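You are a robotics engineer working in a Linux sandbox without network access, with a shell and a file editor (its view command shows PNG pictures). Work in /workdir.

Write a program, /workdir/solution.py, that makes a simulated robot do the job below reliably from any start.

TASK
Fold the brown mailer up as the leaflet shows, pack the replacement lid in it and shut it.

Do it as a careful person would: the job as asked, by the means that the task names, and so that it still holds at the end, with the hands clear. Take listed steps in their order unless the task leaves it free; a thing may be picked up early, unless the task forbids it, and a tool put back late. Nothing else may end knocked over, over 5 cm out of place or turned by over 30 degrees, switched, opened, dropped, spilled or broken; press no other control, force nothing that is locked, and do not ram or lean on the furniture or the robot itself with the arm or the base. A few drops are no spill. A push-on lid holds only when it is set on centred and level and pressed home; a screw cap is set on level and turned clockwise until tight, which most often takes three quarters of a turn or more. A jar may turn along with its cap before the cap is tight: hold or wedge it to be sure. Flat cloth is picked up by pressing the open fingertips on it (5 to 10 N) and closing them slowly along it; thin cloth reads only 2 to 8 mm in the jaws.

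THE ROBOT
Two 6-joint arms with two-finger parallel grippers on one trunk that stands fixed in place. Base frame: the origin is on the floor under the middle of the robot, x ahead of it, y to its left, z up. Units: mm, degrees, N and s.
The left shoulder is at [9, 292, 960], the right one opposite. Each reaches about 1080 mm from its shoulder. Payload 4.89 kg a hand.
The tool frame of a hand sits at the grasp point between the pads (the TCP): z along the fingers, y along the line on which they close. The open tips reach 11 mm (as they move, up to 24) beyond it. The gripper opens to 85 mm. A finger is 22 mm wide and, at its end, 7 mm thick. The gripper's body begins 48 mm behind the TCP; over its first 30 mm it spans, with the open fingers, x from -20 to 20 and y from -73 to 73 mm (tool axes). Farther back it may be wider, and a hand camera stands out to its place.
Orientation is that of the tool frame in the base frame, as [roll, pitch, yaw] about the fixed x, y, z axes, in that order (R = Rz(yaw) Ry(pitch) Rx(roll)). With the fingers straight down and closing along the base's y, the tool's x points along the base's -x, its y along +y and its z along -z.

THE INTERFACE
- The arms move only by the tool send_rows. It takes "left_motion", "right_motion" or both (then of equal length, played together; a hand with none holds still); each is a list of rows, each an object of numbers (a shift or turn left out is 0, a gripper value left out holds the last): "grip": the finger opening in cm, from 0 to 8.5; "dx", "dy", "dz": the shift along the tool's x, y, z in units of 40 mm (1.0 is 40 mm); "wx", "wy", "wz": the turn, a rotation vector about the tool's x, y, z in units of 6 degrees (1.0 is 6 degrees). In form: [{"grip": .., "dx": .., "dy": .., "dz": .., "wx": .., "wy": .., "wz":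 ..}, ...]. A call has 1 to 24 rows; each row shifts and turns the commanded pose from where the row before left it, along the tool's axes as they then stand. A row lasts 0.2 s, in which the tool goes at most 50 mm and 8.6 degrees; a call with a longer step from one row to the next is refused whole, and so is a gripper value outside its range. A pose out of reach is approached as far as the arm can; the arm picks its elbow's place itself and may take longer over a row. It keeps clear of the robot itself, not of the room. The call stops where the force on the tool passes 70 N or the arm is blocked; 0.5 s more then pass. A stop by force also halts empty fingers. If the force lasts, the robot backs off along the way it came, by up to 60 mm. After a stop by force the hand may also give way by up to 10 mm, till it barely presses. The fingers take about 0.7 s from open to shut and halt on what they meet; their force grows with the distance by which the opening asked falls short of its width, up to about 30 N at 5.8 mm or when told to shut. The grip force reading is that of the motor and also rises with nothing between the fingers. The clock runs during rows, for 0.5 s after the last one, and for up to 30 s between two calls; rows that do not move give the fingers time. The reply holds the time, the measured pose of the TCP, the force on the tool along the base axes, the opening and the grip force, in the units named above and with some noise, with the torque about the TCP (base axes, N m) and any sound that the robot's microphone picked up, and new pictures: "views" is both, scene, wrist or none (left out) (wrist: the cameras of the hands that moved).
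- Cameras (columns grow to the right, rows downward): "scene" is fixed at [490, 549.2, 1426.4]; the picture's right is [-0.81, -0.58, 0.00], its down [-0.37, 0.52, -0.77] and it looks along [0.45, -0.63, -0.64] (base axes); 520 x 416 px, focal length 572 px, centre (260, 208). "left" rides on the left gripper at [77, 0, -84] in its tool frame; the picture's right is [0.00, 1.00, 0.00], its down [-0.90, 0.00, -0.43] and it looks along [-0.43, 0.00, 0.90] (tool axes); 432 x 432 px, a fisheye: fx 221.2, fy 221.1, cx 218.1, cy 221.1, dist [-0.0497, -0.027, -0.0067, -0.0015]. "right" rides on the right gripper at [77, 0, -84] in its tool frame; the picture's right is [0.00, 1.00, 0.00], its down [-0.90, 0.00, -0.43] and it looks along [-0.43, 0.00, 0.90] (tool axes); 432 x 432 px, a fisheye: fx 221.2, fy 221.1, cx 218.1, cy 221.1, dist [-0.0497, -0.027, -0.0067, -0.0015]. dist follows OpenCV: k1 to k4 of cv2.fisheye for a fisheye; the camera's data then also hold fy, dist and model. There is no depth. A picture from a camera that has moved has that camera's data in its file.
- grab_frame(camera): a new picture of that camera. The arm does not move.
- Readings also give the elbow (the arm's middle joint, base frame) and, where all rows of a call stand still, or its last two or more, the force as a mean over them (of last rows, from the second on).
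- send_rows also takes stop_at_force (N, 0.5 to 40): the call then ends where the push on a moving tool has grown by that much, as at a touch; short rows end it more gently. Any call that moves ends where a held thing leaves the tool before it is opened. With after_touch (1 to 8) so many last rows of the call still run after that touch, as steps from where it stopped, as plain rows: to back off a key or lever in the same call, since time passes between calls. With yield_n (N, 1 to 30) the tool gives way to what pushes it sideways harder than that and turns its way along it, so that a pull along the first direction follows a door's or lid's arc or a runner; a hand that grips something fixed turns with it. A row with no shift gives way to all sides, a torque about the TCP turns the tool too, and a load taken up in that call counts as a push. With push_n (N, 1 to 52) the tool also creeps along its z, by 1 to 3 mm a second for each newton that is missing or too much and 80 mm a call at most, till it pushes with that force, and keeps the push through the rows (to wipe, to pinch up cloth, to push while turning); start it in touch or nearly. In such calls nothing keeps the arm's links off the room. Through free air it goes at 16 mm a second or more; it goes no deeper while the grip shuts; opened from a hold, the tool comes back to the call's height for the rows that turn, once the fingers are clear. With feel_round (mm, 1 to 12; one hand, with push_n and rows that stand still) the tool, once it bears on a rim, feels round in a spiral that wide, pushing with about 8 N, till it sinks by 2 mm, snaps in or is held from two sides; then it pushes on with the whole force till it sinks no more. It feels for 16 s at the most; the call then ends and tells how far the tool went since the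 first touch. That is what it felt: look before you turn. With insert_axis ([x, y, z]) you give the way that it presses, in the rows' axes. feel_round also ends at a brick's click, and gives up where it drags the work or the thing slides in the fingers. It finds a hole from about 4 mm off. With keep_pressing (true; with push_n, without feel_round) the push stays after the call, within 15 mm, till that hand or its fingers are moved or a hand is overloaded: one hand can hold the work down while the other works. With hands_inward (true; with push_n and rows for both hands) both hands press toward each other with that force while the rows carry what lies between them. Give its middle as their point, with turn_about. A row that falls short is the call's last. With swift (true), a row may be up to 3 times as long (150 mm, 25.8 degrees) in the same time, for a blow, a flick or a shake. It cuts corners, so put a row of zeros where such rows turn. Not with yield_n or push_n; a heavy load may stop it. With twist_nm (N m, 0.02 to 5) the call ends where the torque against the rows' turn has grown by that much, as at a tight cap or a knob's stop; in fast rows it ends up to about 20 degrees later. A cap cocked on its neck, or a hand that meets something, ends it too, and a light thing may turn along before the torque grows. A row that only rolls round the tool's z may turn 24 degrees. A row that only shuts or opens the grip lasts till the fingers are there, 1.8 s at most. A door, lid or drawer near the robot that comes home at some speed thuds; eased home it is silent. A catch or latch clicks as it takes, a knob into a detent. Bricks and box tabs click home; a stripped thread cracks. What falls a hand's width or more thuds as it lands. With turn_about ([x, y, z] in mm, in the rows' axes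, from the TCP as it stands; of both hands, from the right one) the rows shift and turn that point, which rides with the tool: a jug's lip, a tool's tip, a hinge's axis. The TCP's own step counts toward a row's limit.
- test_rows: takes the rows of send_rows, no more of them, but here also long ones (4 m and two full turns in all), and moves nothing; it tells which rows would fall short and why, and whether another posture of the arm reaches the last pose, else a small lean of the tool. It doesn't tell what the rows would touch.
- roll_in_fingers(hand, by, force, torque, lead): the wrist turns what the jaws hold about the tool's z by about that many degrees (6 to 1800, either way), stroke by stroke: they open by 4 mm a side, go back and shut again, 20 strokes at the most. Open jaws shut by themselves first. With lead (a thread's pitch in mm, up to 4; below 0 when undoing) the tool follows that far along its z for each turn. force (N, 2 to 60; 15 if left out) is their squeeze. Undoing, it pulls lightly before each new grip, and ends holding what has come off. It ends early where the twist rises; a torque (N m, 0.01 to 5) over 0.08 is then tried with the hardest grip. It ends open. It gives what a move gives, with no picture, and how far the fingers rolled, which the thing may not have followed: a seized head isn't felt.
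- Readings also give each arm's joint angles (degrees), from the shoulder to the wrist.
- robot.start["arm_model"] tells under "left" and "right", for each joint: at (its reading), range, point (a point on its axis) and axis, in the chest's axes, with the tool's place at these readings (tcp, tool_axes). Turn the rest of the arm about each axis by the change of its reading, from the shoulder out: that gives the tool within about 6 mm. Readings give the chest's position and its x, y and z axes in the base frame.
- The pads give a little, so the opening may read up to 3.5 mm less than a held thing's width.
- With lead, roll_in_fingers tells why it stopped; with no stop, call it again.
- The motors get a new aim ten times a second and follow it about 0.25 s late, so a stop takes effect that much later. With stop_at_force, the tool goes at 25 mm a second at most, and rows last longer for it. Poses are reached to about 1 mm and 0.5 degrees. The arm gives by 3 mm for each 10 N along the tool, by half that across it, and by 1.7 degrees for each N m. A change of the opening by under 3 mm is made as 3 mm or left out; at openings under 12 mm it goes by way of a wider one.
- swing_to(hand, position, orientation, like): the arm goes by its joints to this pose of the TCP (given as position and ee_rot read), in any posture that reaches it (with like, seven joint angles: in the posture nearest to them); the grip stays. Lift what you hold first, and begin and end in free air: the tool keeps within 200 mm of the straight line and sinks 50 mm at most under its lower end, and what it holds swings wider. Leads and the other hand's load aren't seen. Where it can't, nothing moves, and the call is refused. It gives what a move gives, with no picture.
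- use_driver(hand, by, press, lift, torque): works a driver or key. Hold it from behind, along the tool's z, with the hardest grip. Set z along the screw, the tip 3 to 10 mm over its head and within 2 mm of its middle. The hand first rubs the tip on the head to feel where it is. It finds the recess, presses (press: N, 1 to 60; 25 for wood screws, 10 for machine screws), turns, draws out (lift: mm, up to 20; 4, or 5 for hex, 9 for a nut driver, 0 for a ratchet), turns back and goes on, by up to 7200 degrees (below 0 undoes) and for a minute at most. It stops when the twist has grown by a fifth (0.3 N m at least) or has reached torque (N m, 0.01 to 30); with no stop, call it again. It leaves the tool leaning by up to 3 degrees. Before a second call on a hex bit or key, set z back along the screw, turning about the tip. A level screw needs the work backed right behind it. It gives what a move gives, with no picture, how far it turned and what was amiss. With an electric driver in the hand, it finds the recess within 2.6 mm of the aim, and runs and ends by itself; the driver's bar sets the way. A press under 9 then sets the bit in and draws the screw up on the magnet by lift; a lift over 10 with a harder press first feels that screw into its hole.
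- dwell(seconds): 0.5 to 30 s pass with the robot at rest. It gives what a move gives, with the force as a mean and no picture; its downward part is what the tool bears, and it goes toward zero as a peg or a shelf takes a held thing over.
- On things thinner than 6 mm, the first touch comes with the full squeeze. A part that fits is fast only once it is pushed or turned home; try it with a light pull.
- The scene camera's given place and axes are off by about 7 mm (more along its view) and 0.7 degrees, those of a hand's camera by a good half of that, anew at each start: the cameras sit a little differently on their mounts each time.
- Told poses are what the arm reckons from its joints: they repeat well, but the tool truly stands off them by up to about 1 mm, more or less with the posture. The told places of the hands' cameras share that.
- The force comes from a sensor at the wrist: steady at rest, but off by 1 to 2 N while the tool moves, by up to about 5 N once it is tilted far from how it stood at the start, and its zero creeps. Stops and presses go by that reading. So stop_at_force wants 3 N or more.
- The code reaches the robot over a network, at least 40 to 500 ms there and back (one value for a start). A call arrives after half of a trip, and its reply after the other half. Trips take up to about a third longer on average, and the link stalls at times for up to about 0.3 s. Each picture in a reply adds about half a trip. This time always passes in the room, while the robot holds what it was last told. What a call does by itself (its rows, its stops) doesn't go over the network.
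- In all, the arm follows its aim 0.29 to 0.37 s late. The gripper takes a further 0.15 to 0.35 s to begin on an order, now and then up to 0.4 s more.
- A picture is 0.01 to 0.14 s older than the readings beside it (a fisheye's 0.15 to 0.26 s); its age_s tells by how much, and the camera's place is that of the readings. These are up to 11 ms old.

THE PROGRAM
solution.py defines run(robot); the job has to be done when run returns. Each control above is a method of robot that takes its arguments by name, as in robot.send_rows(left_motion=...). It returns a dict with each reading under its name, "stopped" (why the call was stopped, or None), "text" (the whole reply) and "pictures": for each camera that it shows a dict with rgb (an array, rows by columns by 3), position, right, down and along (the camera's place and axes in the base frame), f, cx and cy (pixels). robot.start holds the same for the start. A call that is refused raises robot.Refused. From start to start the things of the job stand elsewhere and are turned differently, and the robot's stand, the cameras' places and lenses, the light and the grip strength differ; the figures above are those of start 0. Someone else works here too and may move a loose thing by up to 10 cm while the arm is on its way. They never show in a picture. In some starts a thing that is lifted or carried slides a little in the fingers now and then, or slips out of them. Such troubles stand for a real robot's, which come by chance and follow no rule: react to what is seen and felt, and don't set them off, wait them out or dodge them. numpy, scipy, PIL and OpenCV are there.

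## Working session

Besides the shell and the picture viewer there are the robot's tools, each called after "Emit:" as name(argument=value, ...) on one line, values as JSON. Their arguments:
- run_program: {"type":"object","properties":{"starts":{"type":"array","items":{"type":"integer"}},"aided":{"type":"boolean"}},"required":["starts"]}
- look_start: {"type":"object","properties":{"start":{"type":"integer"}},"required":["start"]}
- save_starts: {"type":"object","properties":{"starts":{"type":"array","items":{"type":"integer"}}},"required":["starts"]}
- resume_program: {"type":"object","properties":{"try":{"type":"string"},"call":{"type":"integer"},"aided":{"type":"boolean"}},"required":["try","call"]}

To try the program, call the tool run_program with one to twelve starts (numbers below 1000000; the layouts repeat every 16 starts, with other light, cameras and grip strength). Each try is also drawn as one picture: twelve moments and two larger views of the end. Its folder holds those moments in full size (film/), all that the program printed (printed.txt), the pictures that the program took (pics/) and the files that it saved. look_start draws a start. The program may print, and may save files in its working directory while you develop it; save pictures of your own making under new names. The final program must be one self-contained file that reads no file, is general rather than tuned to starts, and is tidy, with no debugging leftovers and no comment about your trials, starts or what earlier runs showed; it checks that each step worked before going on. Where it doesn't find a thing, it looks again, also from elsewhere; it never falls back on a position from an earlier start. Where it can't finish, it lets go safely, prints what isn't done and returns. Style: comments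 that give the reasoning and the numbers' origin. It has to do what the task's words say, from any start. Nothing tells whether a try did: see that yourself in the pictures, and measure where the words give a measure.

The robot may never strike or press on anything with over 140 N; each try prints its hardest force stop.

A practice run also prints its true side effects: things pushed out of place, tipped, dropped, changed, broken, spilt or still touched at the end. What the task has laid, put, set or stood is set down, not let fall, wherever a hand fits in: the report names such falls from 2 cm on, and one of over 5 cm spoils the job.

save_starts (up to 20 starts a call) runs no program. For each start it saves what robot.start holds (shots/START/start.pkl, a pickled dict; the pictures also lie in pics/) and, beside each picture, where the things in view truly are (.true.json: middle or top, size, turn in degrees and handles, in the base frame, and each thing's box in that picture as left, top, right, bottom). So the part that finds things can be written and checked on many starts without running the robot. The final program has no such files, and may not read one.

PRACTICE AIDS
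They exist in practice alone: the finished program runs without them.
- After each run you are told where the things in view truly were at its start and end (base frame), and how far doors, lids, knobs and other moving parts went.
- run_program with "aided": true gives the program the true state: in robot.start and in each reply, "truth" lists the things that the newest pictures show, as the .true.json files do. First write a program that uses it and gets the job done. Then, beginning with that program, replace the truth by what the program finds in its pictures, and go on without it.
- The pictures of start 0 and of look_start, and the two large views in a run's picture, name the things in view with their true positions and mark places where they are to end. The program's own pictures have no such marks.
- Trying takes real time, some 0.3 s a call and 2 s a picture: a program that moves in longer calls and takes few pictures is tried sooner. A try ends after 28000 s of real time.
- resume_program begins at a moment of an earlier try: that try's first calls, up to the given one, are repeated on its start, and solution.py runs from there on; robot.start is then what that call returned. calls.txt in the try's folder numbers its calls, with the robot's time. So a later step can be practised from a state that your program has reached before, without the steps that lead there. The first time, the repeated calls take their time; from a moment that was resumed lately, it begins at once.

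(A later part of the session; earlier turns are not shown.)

```bash
cd /workdir && ls -la . src
```

```text
.:
total 104
drwxr-xr-x  9 agent agent 4096 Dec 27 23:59 .
drwxr-xr-x 22 root  root  4096 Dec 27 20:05 ..
drwxr-xr-x  2 agent agent 4096 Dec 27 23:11 __pycache__
-rw-r--r--  1 agent agent  792 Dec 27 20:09 cam.py
-rw-r--r--  1 agent agent 4200 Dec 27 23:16 chk.py
-rw-r--r--  1 agent agent 4156 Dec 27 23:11 dev.py
-rw-r--r--  1 agent agent 3911 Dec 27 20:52 devlib.py
-rw-r--r--  1 agent agent 3245 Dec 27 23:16 fake.py
-rw-r--r--  1 agent agent 2067 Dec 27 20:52 kin.py
-rwxr-xr-x  1 agent agent   95 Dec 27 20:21 lastlog
drwxr-xr-x  2 agent agent 4096 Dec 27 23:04 my
-rw-r--r--  1 agent agent  583 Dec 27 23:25 o1.txt
-rw-r--r--  1 agent agent  594 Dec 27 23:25 o2.txt
drwxr-xr-x  2 agent agent 4096 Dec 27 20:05 pics
drwxr-xr-x 50 agent agent 4096 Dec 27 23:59 runs
drwxr-xr-x 18 agent agent 4096 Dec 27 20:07 shots
-rw-r--r--  1 agent agent  293 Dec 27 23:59 solution.py
drwxr-xr-x  2 agent agent 4096 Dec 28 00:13 src
drwxr-xr-x  3 agent agent 4096 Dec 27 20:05 start0
-rw-r--r--  1 agent agent  685 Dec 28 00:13 t1.py
-rw-r--r--  1 agent agent  791 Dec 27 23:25 t2.py
-rw-r--r--  1 agent agent  475 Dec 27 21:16 t3.py

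src:
total 60
drwxr-xr-x 2 agent agent  4096 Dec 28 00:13 .
drwxr-xr-x 9 agent agent  4096 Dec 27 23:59 ..
-rw-r--r-- 1 agent agent  5337 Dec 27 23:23 a_geo.py
-rw-r--r-- 1 agent agent  4596 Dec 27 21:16 b2_push.py
-rw-r--r-- 1 agent agent  5935 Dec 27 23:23 b_motion.py
-rw-r--r-- 1 agent agent 21659 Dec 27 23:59 d_job.py
-rw-r--r-- 1 agent agent  1598 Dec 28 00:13 e_close.py
```

```bash
cd /workdir && cat src/a_geo.py src/b_motion.py src/b2_push.py
```

```text
"""Fold a roll-end mailer from its flat blank, pack the replacement lid and shut it.

Box frame: origin on the table under the middle of the base panel, x to the right,
y from the front wall to the lid, z up.  Units are mm, degrees and N.
"""
import re

import cv2
import numpy as np
from scipy.optimize import least_squares
from scipy.spatial.transform import Rotation

X, Y, Z = np.eye(3)
TABLE = 740.0  # height of the table top


class Trouble(Exception):
    """A step could not be brought to its end."""


def vec(*v):
    return np.array(v, float)


def unit(v):
    return np.asarray(v, float) / np.linalg.norm(v)


def turn(axis, deg):
    return Rotation.from_rotvec(unit(axis) * np.radians(deg)).as_matrix()


def wrap(deg):
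    return (deg + 180.0) % 360.0 - 180.0


def steps(a, b, step):
    """From a to b, both included, in equal steps no longer than step."""
    return np.linspace(a, b, int(np.ceil(abs(b - a) / step)) + 1)


# ---------------------------------------------------------------- the blank

CARD = 3.0  # thickness; the creases turn about its middle
FRONT_Y, BACK_Y, LID_Y, FLAP_Y, FLAP_END = -56.5, 56.5, 114.7, 224.3, 276.0
SIDE_X, EAR_X, WING_X, TOP_X, INNER_X = 93.3, 89.8, 81.8, 151.4, 158.2


def _mirrored(half):
    return half + [(-x, y) for x, y in half[::-1]]


def _panels():
    """name: (parent, point on the crease, way out from it, convex outline), all as the blank lies flat.

    The outlines were measured on rectified close-ups of the blank.  A side's panels are named (part, +-1).
    """
    p = {
        'base': (None, None, None, _mirrored([(SIDE_X, FRONT_Y), (SIDE_X, BACK_Y)])),
        'front': ('base', (0, FRONT_Y), -Y, _mirrored([(90.5, -114.8), (90.5, FRONT_Y)])),
        'back': ('base', (0, BACK_Y), Y, _mirrored([(90.5, BACK_Y), (90.5, LID_Y)])),
        'lid': ('back', (0, LID_Y), Y, _mirrored([(83.2, LID_Y), (83.2, FLAP_Y)])),
        'flap': ('lid', (0, FLAP_Y), Y, _mirrored([(77.7, FLAP_Y), (77.7, 252), (75.9, 261.2), (70.7, 269),
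                                                   (62.9, 274.2), (53.7, FLAP_END)])),
    }
    ear = [(EAR_X, 59), (140.5, 59), (143, 62), (143, 96.6), (118, 111), (EAR_X, 112.5)]
    wing = [(WING_X, 116.3), (95, 120), (106.5, 128), (120, 143.6), (131.6, 163.3), (131.6, 200.6), (WING_X, 218.1)]
    for s in (1, -1):
        def side(outline, f=1):
            return [(s * x, f * y) for x, y in outline]

        def strip(x0, y0, x1, y1):
            return side([(x0, -y0), (x1, -y1), (x1, y1), (x0, y0)])

        p['front ear', s] = ('front', (s * EAR_X, -86), s * X, side(ear, -1))
        p['back ear', s] = ('back', (s * EAR_X, 86), s * X, side(ear))
        p['wing', s] = ('lid', (s * WING_X, 167), s * X, side(wing))
        p['outer', s] = ('base', (s * SIDE_X, 0), s * X, strip(SIDE_X, 57.7, TOP_X, 57.7))
        p['top', s] = (('outer', s), (s * TOP_X, 0), s * X, strip(TOP_X, 53.6, INNER_X, 53.5))
        p['inner', s] = (('top', s), (s * INNER_X, 0), s * X, strip(INNER_X, 53.5, 214.7, 51))
    return p


PANELS = _panels()


def placed(name, folds):
    """(Q, t) such that Q @ p + t is where the flat blank's point p of that panel is at these fold angles."""
    parent, point, out, _ = PANELS[name]
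    if parent is None:
        return np.eye(3), np.zeros(3)
    Q, t = placed(parent, folds)
    own, pivot = turn(np.cross(out, Z), folds.get(name, 0.0)), vec(*point, CARD / 2)
    return Q @ own, Q @ (pivot - own @ pivot) + t


def on_panel(name, folds, x, y, z=CARD / 2):
    Q, t = placed(name, folds)
    return Q @ vec(x, y, z) + t


def depth_in(outline, xy):
    """How far the points lie inside a convex outline; below 0 outside."""
    a = np.asarray(outline, float)
    edge = np.roll(a, -1, 0) - a
    normal = edge[:, ::-1] * [-1, 1] / np.linalg.norm(edge, axis=1)[:, None]
    normal *= np.sign(normal[0] @ (a.mean(0) - a[0]))
    return (xy @ normal.T - (a * normal).sum(1)).min(-1)


# ---------------------------------------------------------------- the gripper

def tip_length(opening):
    """How far the fingertips stand beyond the TCP: they swing on links of 57 mm."""
    return np.sqrt(57.15 ** 2 - (opening / 2 - 5) ** 2) - 33.3


def finger_points(opening):
    """Points on the long edges of the fingers' last 45 mm, in tool axes from the middle between the tips."""
    back = np.arange(0, 45, 0.5)
    thick = np.interp(back, [0, 5, 8, 38, 48], [6.5, 7, 13, 13, 30])
    wide = np.interp(back, [0, 2, 38, 45], [9.5, 11, 11, 13.5])
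    return np.vstack([np.column_stack([sx * wide, sy * (opening / 2 + f * thick), -back])
                      for sx in (-1, 0, 1) for sy in (-1, 1) for f in (0, 1)])


def leaning(lean, toward, camera):
    """Tool axes: fingers down, the hand leant by lean toward that level way, its camera on the side camera."""
    z = -(np.cos(np.radians(lean)) * Z + np.sin(np.radians(lean)) * unit(toward))
    x = unit(camera - z * (camera @ z))
    return np.column_stack([x, np.cross(z, x), z])


def pushing(name, folds, R, x, y):
    """Where the shut tips stand when they are under the point x, y of a panel and the fingers just bear on it."""
    Q, _ = placed(name, folds)
    points = finger_points(0) @ (Q.T @ R).T
    over = depth_in(PANELS[name][3], points[:, :2] + [x, y]) > 0
    return on_panel(name, folds, x, y, -points[over, 2].max())


# ---------------------------------------------------------------- moving the hands

class Frame:
    """A level frame on the table top."""

    def __init__(self, x=0.0, y=0.0, yaw=0.0):
        self.origin, self.yaw, self.axes = vec(x, y, TABLE), float(yaw), turn(Z, yaw)

    def out(self, p):
        return np.asarray(p, float) @ self.axes.T + self.origin

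    def into(self, p):
        return (np.asarray(p, float) - self.origin) @ self.axes

    def moved(self, x=0.0, y=0.0, yaw=0.0):
        return Frame(*self.out([x, y, 0])[:2], self.yaw + yaw)


class Hand:
    """One arm.  Its poses are those of the middle between the fingertips, in the job's current box frame."""

    def __init__(self, job, name):
        self.job, self.name = job, name
        self.opening = min(85.0, self.read('gripper_width'))
        self.sync()

    def read(self, what):
        return np.array(self.job.readings[f'{self.name}_{what}'], float)

    def measured(self):
        return self.read('position'), Rotation.from_euler('xyz', self.read('ee_rot'), degrees=True).as_matrix()

    def sync(self):
        """Rows are relative; an unloaded arm is where it was told to be, so its reading renews the bookkeeping."""
        self.aim = self.measured()

    def _in_box(self, pose):
        p, R = pose
        return self.job.box.into(p + R[:, 2] * tip_length(self.opening)), self.job.box.axes.T @ R

    @property
    def tip(self):
        return self._in_box(self.aim)[0]

    @property
    def axes(self):
        return self._in_box(self.aim)[1]

    @property
    def true_tip(self):
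        return self._in_box(self.measured())[0]

    @property
    def force(self):
        return self.read('ft_force') @ self.job.box.axes

    def send(self, rows, **options):
        return self.job.note(self.job.robot.send_rows(**{f'{self.name}_motion': rows}, **options))

    def follow(self, way, mm=8.0, deg=4.0, carrying=False, **options):
        """Goes through the (tip, axes[, opening]) of way at mm and deg a row; tells why it stopped, if it did."""
        box, (p, R), opening = self.job.box, self.aim, self.opening
        rows, after = [], []
        for k, (tip, axes, *grip) in enumerate(way):
            least = 1 + int(abs(grip[0] - opening) ** 0.5 * 0.7) if grip else 1  # rows that the fingers need
            opening = grip[0] if grip else opening
            R_end = box.axes @ axes
            p_end = box.out(tip) - R_end[:, 2] * tip_length(opening)
            spin = Rotation.from_matrix(R.T @ R_end).as_rotvec()
            n = max(least, int(np.ceil(max(np.linalg.norm(p_end - p) / mm, np.degrees(np.linalg.norm(spin)) / deg))))
            shift = (p_end - p) / n
            for _ in range(n):
                row = dict(zip(('dx', 'dy', 'dz', 'wx', 'wy', 'wz'),
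                               map(float, [*R.T @ shift / 40, *np.degrees(spin) / n / 6])))
                if grip:
                    row['grip'] = opening / 10
                p, R = p + shift, R @ Rotation.from_rotvec(spin / n).as_matrix()
                rows.append(row)
                after.append(((p, R), opening, k))
        for i in range(0, len(rows), 24):
            stopped = self.send(rows[i:i + 24], **options)['stopped']
            row = re.search(r'row (\d+)', stopped or '')
            self.aim, self.opening, k = after[i + int(row.group(1)) - 1 if row else min(i + 24, len(rows)) - 1]
            if stopped:
                self.sync()
                if 'left the tool' in stopped and not carrying:  # card that has only brushed the pads
                    return self.follow(way[k:], mm, deg, **options)
                return stopped
        return None

    def work(self, way, mm=8.0, deg=4.0):
        """Like follow, where a stop means that something is in the way."""
        stopped = self.follow(way, mm, deg)
        if stopped:
            raise Trouble(f'the {self.name} hand was stopped: {stopped}')

    def travel(self, *way):
        """Through free air to the last pose of way, with a check and a trim of where the hand has come to."""
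        tip, axes = way[-1][:2]
        self.work([*way, (tip, axes)], 40, 8)
        for _ in range(3):
            self.sync()
            off = np.linalg.norm(self.tip - tip)
            if off < 0.5:
                return
            self.work([(tip, axes)] * 2, 20, 4)
        self.sync()
        if np.linalg.norm(self.tip - tip) > 3:
            raise Trouble(f'the {self.name} hand cannot reach its place')

    def shift(self, by, mm=8.0):
        self.work([(self.tip + by, self.axes)], mm)

    def grip(self, opening):
        self.send([{'grip': opening / 10}] * 4)
        self.opening = opening
        return float(self.read('gripper_width'))

    def feel(self, by, force=3.0):
        """Creeps by that much at most; True if it touched something on the way."""
        return bool(self.follow([(self.tip + by, self.axes)], 2.0, stop_at_force=force))

    def bear(self, way, force, limit):
        """Steps along way until the resting hand pushes that much harder; False if limit mm did not get it there."""
        before, gone = self.force, 0.0
        while gone < limit:
            missing = force - (before - self.force) @ way
            if missing < 0.6:
                return True
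            step = min(0.45 * missing, 3.0)  # the arm and fingers give by about 0.45 mm a newton
            self.shift(step * way)
            gone += step
        return False

    def pressing_way(self):
        """The arm is stiffest along the tool: a leaning hand has to creep a little backward to push straight down."""
        return unit(-Z - 0.25 * self.axes[:, 2] * [1, 1, 0])

    def press(self, force):
        """Bears down with that force until this hand is moved again."""
        way = self.axes.T @ self.pressing_way()
        self.send([{}] * 5, push_n=force, keep_pressing=True, insert_axis=[float(v) for v in way])
        self.sync()


# ---------------------------------------------------------------- sliding the flat blank

def depth_in_blank(xy):
    return np.max([depth_in(panel[3], xy) for panel in PANELS.values()], 0)


def outline_points(step):
    """Points about step apart on the flat blank's outer edge, and the outward normals there."""
    points, normals = [], []
    for panel in PANELS.values():
        corners = np.array(panel[3], float)
        for a, b in zip(corners, np.roll(corners, -1, 0)):
            n = max(1, round(np.linalg.norm(b - a) / step))
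            out = unit((b - a)[::-1] * [1, -1])
            out *= np.sign(out @ (a - corners.mean(0)))
            for p in a + np.outer((np.arange(n) + 0.5) / n, b - a):
                if depth_in_blank(p + 5 * out) < -1:
                    points.append(p)
                    normals.append(out)
    return np.array(points), np.array(normals)


RIM = outline_points(25)[0]
SHEET = np.mgrid[-219:220:6, -117:280:6].reshape(2, -1).T.astype(float)
SHEET = SHEET[depth_in_blank(SHEET) > -1]
MIDDLE = SHEET.mean(0)  # centre of weight, and so of the table's friction
SPREAD = np.linalg.norm(SHEET - MIDDLE, axis=1).mean()  # friction's mean lever about that centre

# Places on straight edges where a fingertip has room: x, y and the heading of the inward normal (right half).
_EDGES = [(0, FLAP_END, 270), (38, FLAP_END, 270), (108, 208.9, 251), (131.6, 182, 180), (143, 82, 180),
          (190, 52.1, 268), (214.7, 0, 180), (190, -52.1, 92), (143, -82, 180), (72, -114.8, 90), (30, -114.8, 90)]
EDGES = _EDGES + [(-x, y, 180 - a) for x, y, a in _EDGES[1:]]


def heading(deg):
    return np.stack([np.cos(np.radians(deg)), np.sin(np.radians(deg))], -1)


def carried(pose, xy):
    """Points xy of a body at the level pose (x, y, yaw); both broadcast."""
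    c, s = np.moveaxis(heading(pose[..., 2]), -1, 0)
    return np.stack([pose[..., 0] + c * xy[..., 0] - s * xy[..., 1], pose[..., 1] + s * xy[..., 0] + c * xy[..., 1]], -1)


def chained(pose, step):
    return np.concatenate([carried(pose, step), (pose[..., 2] + step[..., 2])[..., None]], -1)


def slide(edge, skew, length):
    """The blank's step when a fingertip that sticks to an edge pushes it that far, skew degrees off the normal.

    Sliding friction lets a body shift along the force and spin by the torque over SPREAD squared.
    """
    lever, force = vec(*edge[:2]) - MIDDLE, heading(edge[2] + skew)
    spin = (lever[0] * force[1] - lever[1] * force[0]) / SPREAD ** 2 + 1e-9
    angle = spin * length / np.linalg.norm(force + spin * vec(-lever[1], lever[0]))
    pivot = MIDDLE + vec(-force[1], force[0]) / spin
    return np.append(pivot - carried(vec(0, 0, np.degrees(angle)), pivot), np.degrees(angle))


# Skews stay well inside the 20 degrees at which a fingertip slips on card.
PUSHES = [(e, k, n) for e in EDGES for k in (-11, 0, 11) for n in (2, 4, 6, 9, 13, 18, 25, 35, 50, 70, 95, 125, 160)]
PUSH_STEPS = np.array([[slide(e, k, n * part) for part in (0.5, 1)] for e, k, n in PUSHES])
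PUSH_POINTS = np.array([e[:2] for e, _, _ in PUSHES], float)


def off_goal(pose):
    """Distance from the working place; along the table's edge it matters least."""
    return np.sqrt((pose[..., 0] / 5) ** 2 + pose[..., 1] ** 2 + (2.7 * pose[..., 2]) ** 2)


def gap_to_blank(pose, point):
    """Distance from a point to the flat blank at each pose."""
    back = np.concatenate([np.zeros_like(pose[..., :2]), -pose[..., 2:]], -1)
    local = carried(back, point - pose[..., :2])
    return np.linalg.norm(local[..., None, :] - RIM, axis=-1).min(-1)


def plan_push(pose, allowed):
    """The first of the up to three pushes that end nearest to the pose (0, 0, 0); allowed(pose) masks PUSHES."""
    best, beam = (np.inf, None), [(pose, None, 0.0)]
    for _ in range(3):
        found = []
        for start, first, spent in beam:
            ends = chained(start, PUSH_STEPS[:, 1])
            # A push is worth about 2 mm, and a tenth of its way goes wrong.
            cost = spent + 2 + 0.02 * np.array([n for _, _, n in PUSHES])
            total = np.where(allowed(start), off_goal(ends) + cost, np.inf)
            for edge in np.split(np.arange(len(PUSHES)), len(EDGES)):
                for i in edge[np.argsort(total[edge])[:3]]:
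                    if np.isfinite(total[i]):
                        found.append((total[i], ends[i], i if first is None else first, cost[i]))
        found.sort(key=lambda f: f[0])
        if found and found[0][0] < best[0]:
            best = (found[0][0], found[0][2])
        beam = [f[1:] for f in found[:60]]
    return best[1]
```

```bash
cd /workdir && cat src/d_job.py
```

```text
# ---------------------------------------------------------------- the job

BENCH_DEPTH = 35.0  # the base's middle lies this far behind the table's edge, so that 22 mm of the side walls overhang
ITEM_WIDTH = 59.0


class Job:
    def __init__(self, robot):
        self.robot, self.readings, self.box = robot, dict(robot.start), Frame()
        self.hands = {-1: Hand(self, 'left'), 1: Hand(self, 'right')}
        self.m = -1  # the side of the arm that is nearer to the work
        self.folds, self.clicks = {}, 0

    def note(self, reply):
        self.clicks += sum(line.count('click') for line in reply.get('text', '').splitlines() if line.startswith('heard'))
        self.readings.update(reply)
        return reply

    def mark(self, what):
        pass

    @property
    def near(self):
        return self.hands[self.m]

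    @property
    def far(self):
        return self.hands[-self.m]

    def arm_base(self, s):
        """The place of the arm's first, upright axis."""
        return vec(*self.robot.start['arm_model'][self.hands[s].name]['point'][0][:2], TABLE)

    def reach(self, s, point):
        return np.linalg.norm(np.asarray(point)[..., :2] - self.arm_base(s)[:2], axis=-1)

    def toward_arm(self, s, point):
        return unit((self.box.into(self.arm_base(s)) - point) * [1, 1, 0])

    def rest(self, s):
        """Takes a hand up and out of the other's way."""
        base = self.box.into(self.arm_base(s))
        way = unit(self.box.into(self.bench.origin) - base)
        place = base + (500 * turn(Z, -35 * s) @ way if s == self.m else 560 * way)
        self.hands[s].travel((place + 280 * Z, leaning(0, Y, self.toward_arm(s, place))))

    # ------------------------------------------------------------ bringing the blank to the table's edge

    def place_blank(self):
        """Pushes the blank by its edges until it lies at the bench frame."""
        bases = {s: self.bench.into(self.arm_base(s))[:2] for s in self.hands}
        deepest, pusher = None, self.m
        for _ in range(22):
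            pose = vec(*self.bench.into(self.box.origin)[:2], wrap(self.box.yaw - self.bench.yaw))
            self.mark(f'push from {pose}')
            if abs(pose[0]) < 22 and abs(pose[1]) + 2.4 * abs(pose[2]) < 5.5:
                return
            item = self.bench.into(self.item.origin)[:2]
            # The leaflet stands somewhere behind: the blank goes no deeper than it has lain.
            deepest = deepest or max(carried(pose, RIM)[:, 1].max(), FLAP_END + 50) + 8
            room = min(65.0, gap_to_blank(pose, item) - 3)

            def fingers(start):
                return carried(start, PUSH_POINTS), carried(chained(start, PUSH_STEPS[:, 1]), PUSH_POINTS)

            def reaches(s, start):
                far = np.linalg.norm(np.array(fingers(start)) - bases[s], axis=-1)
                return (far.min(0) > 340) & (far.max(0) < 900)

            def allowed(start):
                poses, (first, last) = chained(start, PUSH_STEPS), fingers(start)
                fine = (carried(poses[..., None, :], RIM)[..., 1].max(-1) < deepest)
                fine &= carried(poses, MIDDLE)[..., 1] > 25 - BENCH_DEPTH + 35
                fine &= gap_to_blank(poses, item) > room
                on_or_off = (first[:, 1] > 15 - BENCH_DEPTH) | (last[:, 1] < -25 - BENCH_DEPTH)
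                return (fine.all(-1) & on_or_off & (np.linalg.norm(first - item, axis=-1) > 80)
                        & (reaches(1, start) | reaches(-1, start)))

            i = plan_push(pose, allowed)
            if i is None:
                break
            if not reaches(pusher, pose)[i] or (pusher != self.m and reaches(self.m, pose)[i]):
                self.rest(pusher)
                pusher = -pusher
            self.push_blank(pusher, *PUSHES[i])
            self.find_flat_blank(pusher)
        raise Trouble('the blank could not be slid to the edge of the table')

    def push_blank(self, s, edge, skew, length):
        hand, point, inward = self.hands[s], vec(*edge[:2], 0.4), vec(*heading(edge[2]), 0)
        # One of the shut fingers' four flat sides faces the edge: the one that leaves the camera toward the arm.
        k = max(range(4), key=lambda k: turn(Z, 90 * k) @ inward @ self.toward_arm(s, point))
        R = leaning(0, Y, turn(Z, 90 * k) @ inward)
        tip = point - inward * (6.5 if k % 2 else 11)
        start = tip - 9 * inward
        hand.travel((start + 110 * Z, R, 0), (start + 12 * Z, R))
        if hand.feel(-11 * Z, 3) and hand.true_tip[2] > 1.8:
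            hand.shift(110 * Z, 30)  # it has come down on the blank, which is not where it was
            return
        way = [(tip, R)]
        for n in steps(0, length, 12)[1:]:
            step = slide(edge, skew, n)
            way.append((np.append(carried(step, tip), tip[2]), turn(Z, step[2]) @ R))
        hand.work(way, 8, 3)
        end, R = way[-1]
        clear = end - 5 * turn(Z, step[2]) @ inward
        hand.work([(clear, R), (clear + 110 * Z, R)], 30)

    # ------------------------------------------------------------ the replacement lid

    def take_item(self, s, lean):
        """Takes the lid by its round wall, across its lever, and lifts it."""
        hand = self.hands[s]
        middle = self.box.into(self.item.origin)
        lever = turn(Z, self.item.yaw - self.box.yaw) @ X
        ways = [turn(Z, a) @ self.toward_arm(s, middle) for a in (0, 15, -15, 30, -30, 45, -45)]
        way = next(w for w in ways if abs(w @ lever) > 0.6)
        R = leaning(lean, way, way)
        tip = middle + (3 + 11 * np.sin(np.radians(lean))) * Z - way * 8 * np.tan(np.radians(lean))
        hand.travel((tip + 100 * Z, R, 85), (tip, R))
        hand.work([(tip, R, ITEM_WIDTH - 7)] * 6)
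        width = float(hand.read('gripper_width'))
        self.mark(f'item gripped {width}')
        held = R.T @ (middle - tip), R.T
        hand.shift(110 * Z, 20)
        return held

    def put_item(self, s, held, place, R):
        hand = self.hands[s]
        tip = place - R @ held[0]
        hand.work([(tip + 110 * Z, R)], 25, 6)
        hand.travel((tip + 7 * Z, R))
        hand.feel(-14 * Z, 3)
        hand.work([(hand.tip, R, ITEM_WIDTH + 14)] * 5)
        hand.sync()
        hand.shift(-120 * R[:, 2], 25)

    def park_item(self):
        """Sets the lid aside if it lies where the blank has to go."""
        pose = vec(*self.bench.into(self.box.origin)[:2], wrap(self.box.yaw - self.bench.yaw))
        item = self.bench.into(self.item.origin)[:2]
        gaps = gap_to_blank(np.outer(steps(0, 1, 0.1), pose), item)
        if gaps[0] > 100 and gaps.min() > gaps[-1] - 1:
            return
        if gaps.min() > 100:
            return
        held = self.take_item(self.m, 0)
        place = self.box.into(self.bench.out([-self.m * 250, 225, 0]))
        self.put_item(self.m, held, place, self.near.axes)
        self.find_item(self.m)

    # ------------------------------------------------------------ folding

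    def hold_base(self, s, x, y, R, force=32):
        """Sets the shut fingers on the base panel and keeps it pressed to the table."""
        hand = self.hands[s]
        tip = vec(x, y, CARD - (finger_points(0) @ R.T)[:, 2].min())
        hand.travel((tip + 8 * Z - 110 * R[:, 2], R, 0), (tip + 8 * Z, R))
        if not hand.feel(-16 * Z, 4):
            raise Trouble('the base panel was not felt')
        hand.press(force)

    def let_go_base(self, s):
        hand = self.hands[s]
        hand.shift(-22 * hand.pressing_way(), 5)
        hand.sync()
        hand.shift(-110 * hand.axes[:, 2], 30)
        self.rest(s)

    def sweep(self, s, name, way, back_to):
        """Folds a panel along the poses of way, holds it while the crease sets and eases it back."""
        self.hands[s].work(way)
        self.note(self.robot.dwell(seconds=9))
        self.mark(f'{name} held')
        self.hands[s].work(way[:back_to:-1], 15)

    def overfold(self, s, name, R, x, y, first, last):
        """Folds the front or back wall far past upright, so that it springs back to upright.

        From 135 degrees on the ears bear on the side walls and have to be bent back.  That takes some 20 N,
        under which the arm gives, so the last part goes by the measured pose.
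        """
        hand, angles = self.hands[s], steps(first, last, 6)
        way = [(pushing(name, {name: a}, R, x, y), R) for a in angles]
        hand.work(way)
        down = placed(name, {name: last})[0] @ Z
        for _ in range(6):
            missing = min((way[-1][0] - hand.true_tip) @ down, 0.4 * (30 + hand.force @ down))
            hand.work([(hand.tip + 0.7 * missing * down, R)] * 8, 3)
        self.mark(f'{name} held {hand.true_tip} {way[-1][0]}')
        return [pose for pose, a in zip(way, angles) if a > 72][::-1]

    def pinch_flap(self, x):
        """Gets the flap, which lies flat on the table, upright between the fingers; False if it slipped away."""
        hand, R = self.near, leaning(7, Y, self.m * X)  # at 7 degrees the inner finger clears the card
        crease, outward = vec(x, FLAP_Y, 0), R[:, 1] * np.sign(R[1, 1])

        def arc(start, angle, rise):
            """The flap's edge sticks to the pad, so the hand has to go round the crease with it."""
            arm = vec(0, FLAP_END - FLAP_Y, 0) if rise else start + hand.opening / 2 * outward - crease
            arm = turn(X, rise) @ arm
            hand.work([(start + turn(X, a) @ arm - arm, R) for a in steps(0, angle, 5)], 2)

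        # First the very tip, riding on the table, lifts the edge and leaves the flap ajar.
        start = vec(x, FLAP_END + 7, 8) - 15 * outward
        hand.travel((start + 100 * Z, R, 30), (start, R))
        if not hand.feel(-14 * Z, 4):
            raise Trouble('the table was not felt')
        hand.shift(-0.3 * Z)
        if hand.bear(-Y, 9, 22):
            self.mark('edge')
            arc(hand.tip, 55, 0)
            self.note(self.robot.dwell(seconds=3))
            self.mark('flap lifted')
        # Then the middle of the pad takes it further, and shutting the fingers sets it upright.
        start = vec(x, FLAP_END + 8, 4) - 28 * outward
        hand.travel((vec(x, FLAP_END - 18, 52), R), (start + 55 * Z, R, 56), (start, R))
        if hand.bear(-Y, 3.5, 24):
            self.mark('edge 2')
            arc(hand.tip, 38, 20)
            self.mark('flap up')
            tip = crease + R[:, 2] / R[2, 2] * (hand.tip[2] - 3)
            hand.work([(tip, R, 30)] * 3 + [(tip, R, 0)] * 5)
            self.mark('flap gripped')
            if hand.read('gripper_width') > 1.5:
                return True
        hand.work([(hand.tip + 60 * Z, R, 30)], 10)
        return False

    def pull_up_back(self):
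        """Swings the pinched flap over the back crease with a light pull, which keeps the lid in line."""
        hand, hinge = self.near, vec(self.near.tip[0], BACK_Y, CARD / 2)
        held = (hand.tip[2] - CARD / 2) / -hand.axes[2, 2]
        radius, rest = hand.tip[1] + held * hand.axes[1, 2] - BACK_Y, hand.force * [0, 0, 1]

        def pose(angle):
            R = leaning(7 - angle / 8, Y, self.m * X)
            return hinge + radius * turn(X, angle) @ Y - held * R[:, 2], R

        for angle in range(0, 120, 15):
            pull = (rest - hand.force) @ turn(X, angle) @ Y
            radius += np.clip(0.5 * (3.5 - pull), -4, 1.2)
            hand.work([pose(angle + a) for a in (5, 10, 15)], 10)
        self.note(self.robot.dwell(seconds=7))
        self.mark(f'chain {pull:.1f} {radius:.1f}')
        hand.work([pose(a) for a in steps(115, 80, 10)], 15)
        hand.grip(40)
        hand.sync()
        hand.shift(45 * Z, 20)

    def raise_back(self):
        m, hand = self.m, self.near
        way = unit(self.toward_arm(-m, 0 * Z) - Y)
        self.hold_base(-m, -m * 15, -5, leaning(55, way, way))
        if not any(self.pinch_flap(x) for x in (0, 25, -25, 0)):
            raise Trouble('the flap could not be lifted off the table')
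        self.pull_up_back()
        self.mark('chain free')
        R = leaning(32, Y, m * X)
        hand.travel((vec(m * 60, 150, 265), leaning(0, Y, m * X), 0), (vec(m * 60, 235, 200), leaning(5, Y, m * X)),
                    (vec(m * 20, 215, 60), leaning(18, Y, m * X)), (vec(m * 20, 120, 35), R))
        back = self.overfold(m, 'back', R, m * 20, BACK_Y + 45, 60, 153)
        hand.work(back + [(vec(m * 20, 100, 50), R)], 15)
        self.mark('back done')
        hand.travel((vec(m * 60, 140, 60), R), (vec(m * 220, 130, 200), leaning(10, Y, m * X)))
        self.rest(m)
        self.let_go_base(-m)

    def raise_front(self):
        m, hand = self.m, self.far
        self.hold_base(m, m * 45, 24, leaning(30, vec(m, -0.6, 0), -Y))
        R, x, y = leaning(45, -Y, -Y), -m * 40, FRONT_Y - 45
        first = pushing('front', {}, R, x, y)
        hand.travel((first + vec(0, -45, 60), R, 0), (first + vec(0, -45, -3), R), (first + vec(0, 0, -3), R))
        back = self.overfold(-m, 'front', R, x, y, 0, 149)
        hand.work(back + [(back[-1][0] - 60 * R[:, 2], R)], 15)
        self.mark('front done')
        self.rest(-m)
        self.let_go_base(m)

    def worker(self, side):
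        """The hand that can lean out over that side: its own, unless that arm is at full stretch already."""
        return side if self.reach(side, self.box.origin) < 905 else -side

    def steady_base(self, s, x):
        """Hand s holds the base down, from over the front wall."""
        self.hold_base(s, x, 27, leaning(42, -Y, -Y))

    def square_wall(self, s, name, R, x, y):
        """Folding the ears leaves their wall leaning out; pushes it back until the ears stand on the base."""
        hand = self.hands[s]
        start, end = (pushing(name, {name: angle}, R, x, y) for angle in (62, 104))
        hand.travel((start, R))
        if not hand.feel(end - start, 3.5):
            raise Trouble(f'the {name} wall was not felt')
        self.mark(f'{name} squared {hand.true_tip} {pushing(name, {name: 92}, R, x, y)}')
        hand.work([(start, R)], 6)

    def fold_ears(self, side, last):
        s = self.worker(side)
        hand, mirror = self.hands[s], vec(side, 1, 1)

        def axes(lean, toward, camera=-100):
            return leaning(lean, mirror * [*heading(toward), 0], mirror * [*heading(camera), 0])

        def pose(x, y, z, *tilt):
            return vec(x, y, z) * mirror, axes(*tilt)

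        def on_ear(wall, y, angle, *tilt):
            name, R = (f'{wall} ear', side), axes(*tilt)
            # Past 90 degrees the push leans the wall outward a little.
            return pushing(name, {wall: np.interp(angle, [90, 150], [89, 81]), name: angle}, R, side * 127, y), R

        waiting = pose(160, -20, 270, 20, 0, -80)
        hand.travel((*waiting, 0))
        self.steady_base(-s, -side * (38 if side == self.m else 70))  # the far side's ears come first
        tilt = 15 if s == side == self.m else 28, 10, -63  # the near arm is folded up tightly on its own side
        hand.travel(pose(150, -60, 130, *tilt), pose(152, -95, 70, *tilt), pose(140, -106, 30, *tilt),
                    pose(118, -106, 20, *tilt))
        self.sweep(s, 'front ear', [on_ear('front', -78, a, *tilt) for a in steps(-32, 154, 8)], 13)
        self.mark('front ear done')
        if last:
            hand.travel(pose(118, -45, 85, *tilt), pose(85, -90, 80, *tilt))
            self.square_wall(s, 'front', axes(*tilt), side * 74, FRONT_Y - 44)
            hand.travel(pose(85, -90, 85, *tilt))
        # The hand's lean swings round with the back ear, and its narrow side faces the wing above it.
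        camera = (0, -62) if s == side else (-170, -102)
        hand.travel(pose(140, -30, 100, 25, 0, -90), pose(168, 30, 90, 28, 0, camera[0]),
                    pose(160, 75, 50, 32, 10, camera[0]), pose(146, 104, 28, 36, 25, camera[0]),
                    pose(120, 104, 22, 42, 32, camera[0]))
        marks = -20, 10, 45, 85, 150
        self.sweep(s, 'back ear', [on_ear('back', 78, a, np.interp(a, [60, 150], [42, 32]),
                                          np.interp(a, marks, [30, 18, -4, -25, -32]), np.interp(a, [50, 130], camera))
                                   for a in steps(-32, 154, 8)], 13)
        hand.work([pose(135, 15, 60, 30, -5, camera[1]), pose(150, -10, 120, 22, 0, -90)], 15)
        self.mark('back ear done')
        if last:
            around = [pose(215, 20, 130, 10, 0, -60), pose(215, 170, 110, 12, 60, -10), pose(150, 195, 50, 22, 85, 0),
                      pose(45, 165, 32, 28, 90, 0), pose(40, 112, 30, 42, 90, 0)]
            hand.travel(*around)
            self.square_wall(s, 'back', around[-1][1], side * 40, BACK_Y + 35)
            hand.travel(*around[::-1])
        hand.travel(waiting)
        self.let_go_base(-s)
        self.rest(s)

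    def raise_side(self, side):
        """Lifts an outer side wall by its front edge, where that overhangs the table."""
        way = vec(-0.3 * side, -1, 0) if side == self.m else -Y  # keeps the near wrist off its own shoulder
        hand, name, R = self.hands[side], ('outer', side), leaning(36, way, -Y)
        first = pushing(name, {}, R, side * 135, -57)
        waiting = first + vec(0, -10, 130), leaning(25, way, -Y)
        hand.travel((*waiting, 0))
        self.steady_base(-side, -side * 36)
        hand.travel((first + vec(0, -22, 30), R), (first + vec(0, -18, -3), R), (first - 3 * Z, R))
        self.sweep(side, name, [(pushing(name, {name: a}, R, side * 135, -57), R) for a in steps(0, 90, 6)], 5)
        hand.shift(-25 * Y, 15)
        self.mark('outer done')
        hand.travel(waiting)
        self.let_go_base(-side)
        self.rest(side)

    def grip_wall(self, s, side):
        """Hand s takes a finished side wall from above; the shutting jaws also draw the box square."""
        hand, R = self.hands[s], leaning(30, -Y, -Y)
        tip = vec(side * 90, 8, 36)
        hand.travel((tip - 130 * R[:, 2], R, 40), (tip, R))
        hand.work([(tip, R, 0)] * 2)
        if not 6 < hand.read('gripper_width') < 13:
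            raise Trouble('the side wall is not between the fingers')

    def let_go_wall(self, s):
        hand = self.hands[s]
        hand.work([(hand.tip, hand.axes, 40)])
        hand.sync()
        hand.shift(-130 * hand.axes[:, 2], 30)
        self.rest(s)

    def roll_side(self, side, second):
        """Rolls the inner wall over the ears and latches its tabs in the base."""
        s = self.worker(side)
        hand, mirror = self.hands[s], vec(side, 1, 1)

        def pad(at, x, z, lean, width):
            """The inner (at = -1) or outer (at = 1) pad's tip at x, z."""
            across = vec(np.cos(np.radians(lean)), 0, -np.sin(np.radians(lean)))
            return (vec(x, 0, z) - at * width / 2 * across) * mirror, leaning(lean, side * X, -Y), width

        def roll_over():
            """The inner finger gets under the slanting, straight wall, stands it up and lays its upper half level."""
            hand.travel(pad(-1, 222, 150, 10, 46), pad(-1, 222, 45, 10, 46))
            hand.work([pad(-1, *p, 46) for p in ((180, 48, 12), (160, 75, 16), (140, 92, 22), (122, 100, 26), (101, 101, 30))])
            hand.work([pad(-1, x, z, 30, 46) for x, z in ((85, 101), (70, 95), (60, 82), (56, 66))], 5)

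        def catch_again():
            """A wall that has sprung back is a hook: the outer pad stands it up under the inner finger."""
            hand.travel(pad(1, 185, 130, 20, 70), pad(1, 165, 25, 40, 70))
            hand.work([pad(1, 112, 25, 40, 70), pad(1, 101, 33, 38, 66), pad(1, 95.5, 40, 32, 52)], 5)

        waiting = pad(-1, 150, 270, 12, 46)
        hand.travel(waiting)
        if second:
            self.grip_wall(-s, -side)
        else:
            self.steady_base(-s, -side * 38)
        for entry in (roll_over, catch_again, catch_again):
            self.clicks = 0
            entry()
            self.mark('inner level')
            for z, lean, width in ((32, 25, 46), (24, 20, 42), (16, 13, 37), (12, 6, 32)):
                hand.work([pad(1, 95.5, z + 3, lean, width)] * 2 + [pad(1, 95.5, z, lean, width)], 3, 2)
            self.mark('inner down')
            # The tabs now meet the base.  Pinched right behind them they slide on, and prise the top strip up.
            for z in np.arange(12, 19, 0.7):
                width = float(hand.read('gripper_width'))
                if width < 12:
                    break
                tip, R, _ = pad(1, 96.5, z, 0, width - 2)
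                hand.work([(tip, R, max(width - 6, 0))] * 4, 3, 2)
            self.mark('tabs over')
            hand.work([pad(-1, 87, 20, -2, 24), pad(-1, 87, 29, -2, 24)], 2)
            if self.clicks < 2:  # the inner pad alone wipes down the wall, and so draws the tabs into their slots
                hand.bear(side * X, 12, 16)
                hand.shift(-19 * Z, 2)
            self.mark('tabs in')
            hand.work([pad(-1, 80, 12, 0, 24), pad(-1, 78, 80, 0, 24)], 12)
            R = leaning(-6, side * X, -Y)
            for y in (0, -28, 28):
                hand.travel((vec(side * 86, y, 82), R, 0), (vec(side * 86, y, 70), R))
                hand.feel(-14 * Z, 3)
                hand.bear(-Z, 18, 14)
                self.mark(f'pressed {self.clicks}')
                hand.shift(25 * Z)
                if self.clicks != 1:
                    break
            hand.travel(waiting)
            if self.clicks >= 2:
                break
        else:
            raise Trouble('the tabs of a side wall did not click home')
        if second:
            self.let_go_wall(-s)
        else:
            self.let_go_base(-s)
        self.rest(s)
```

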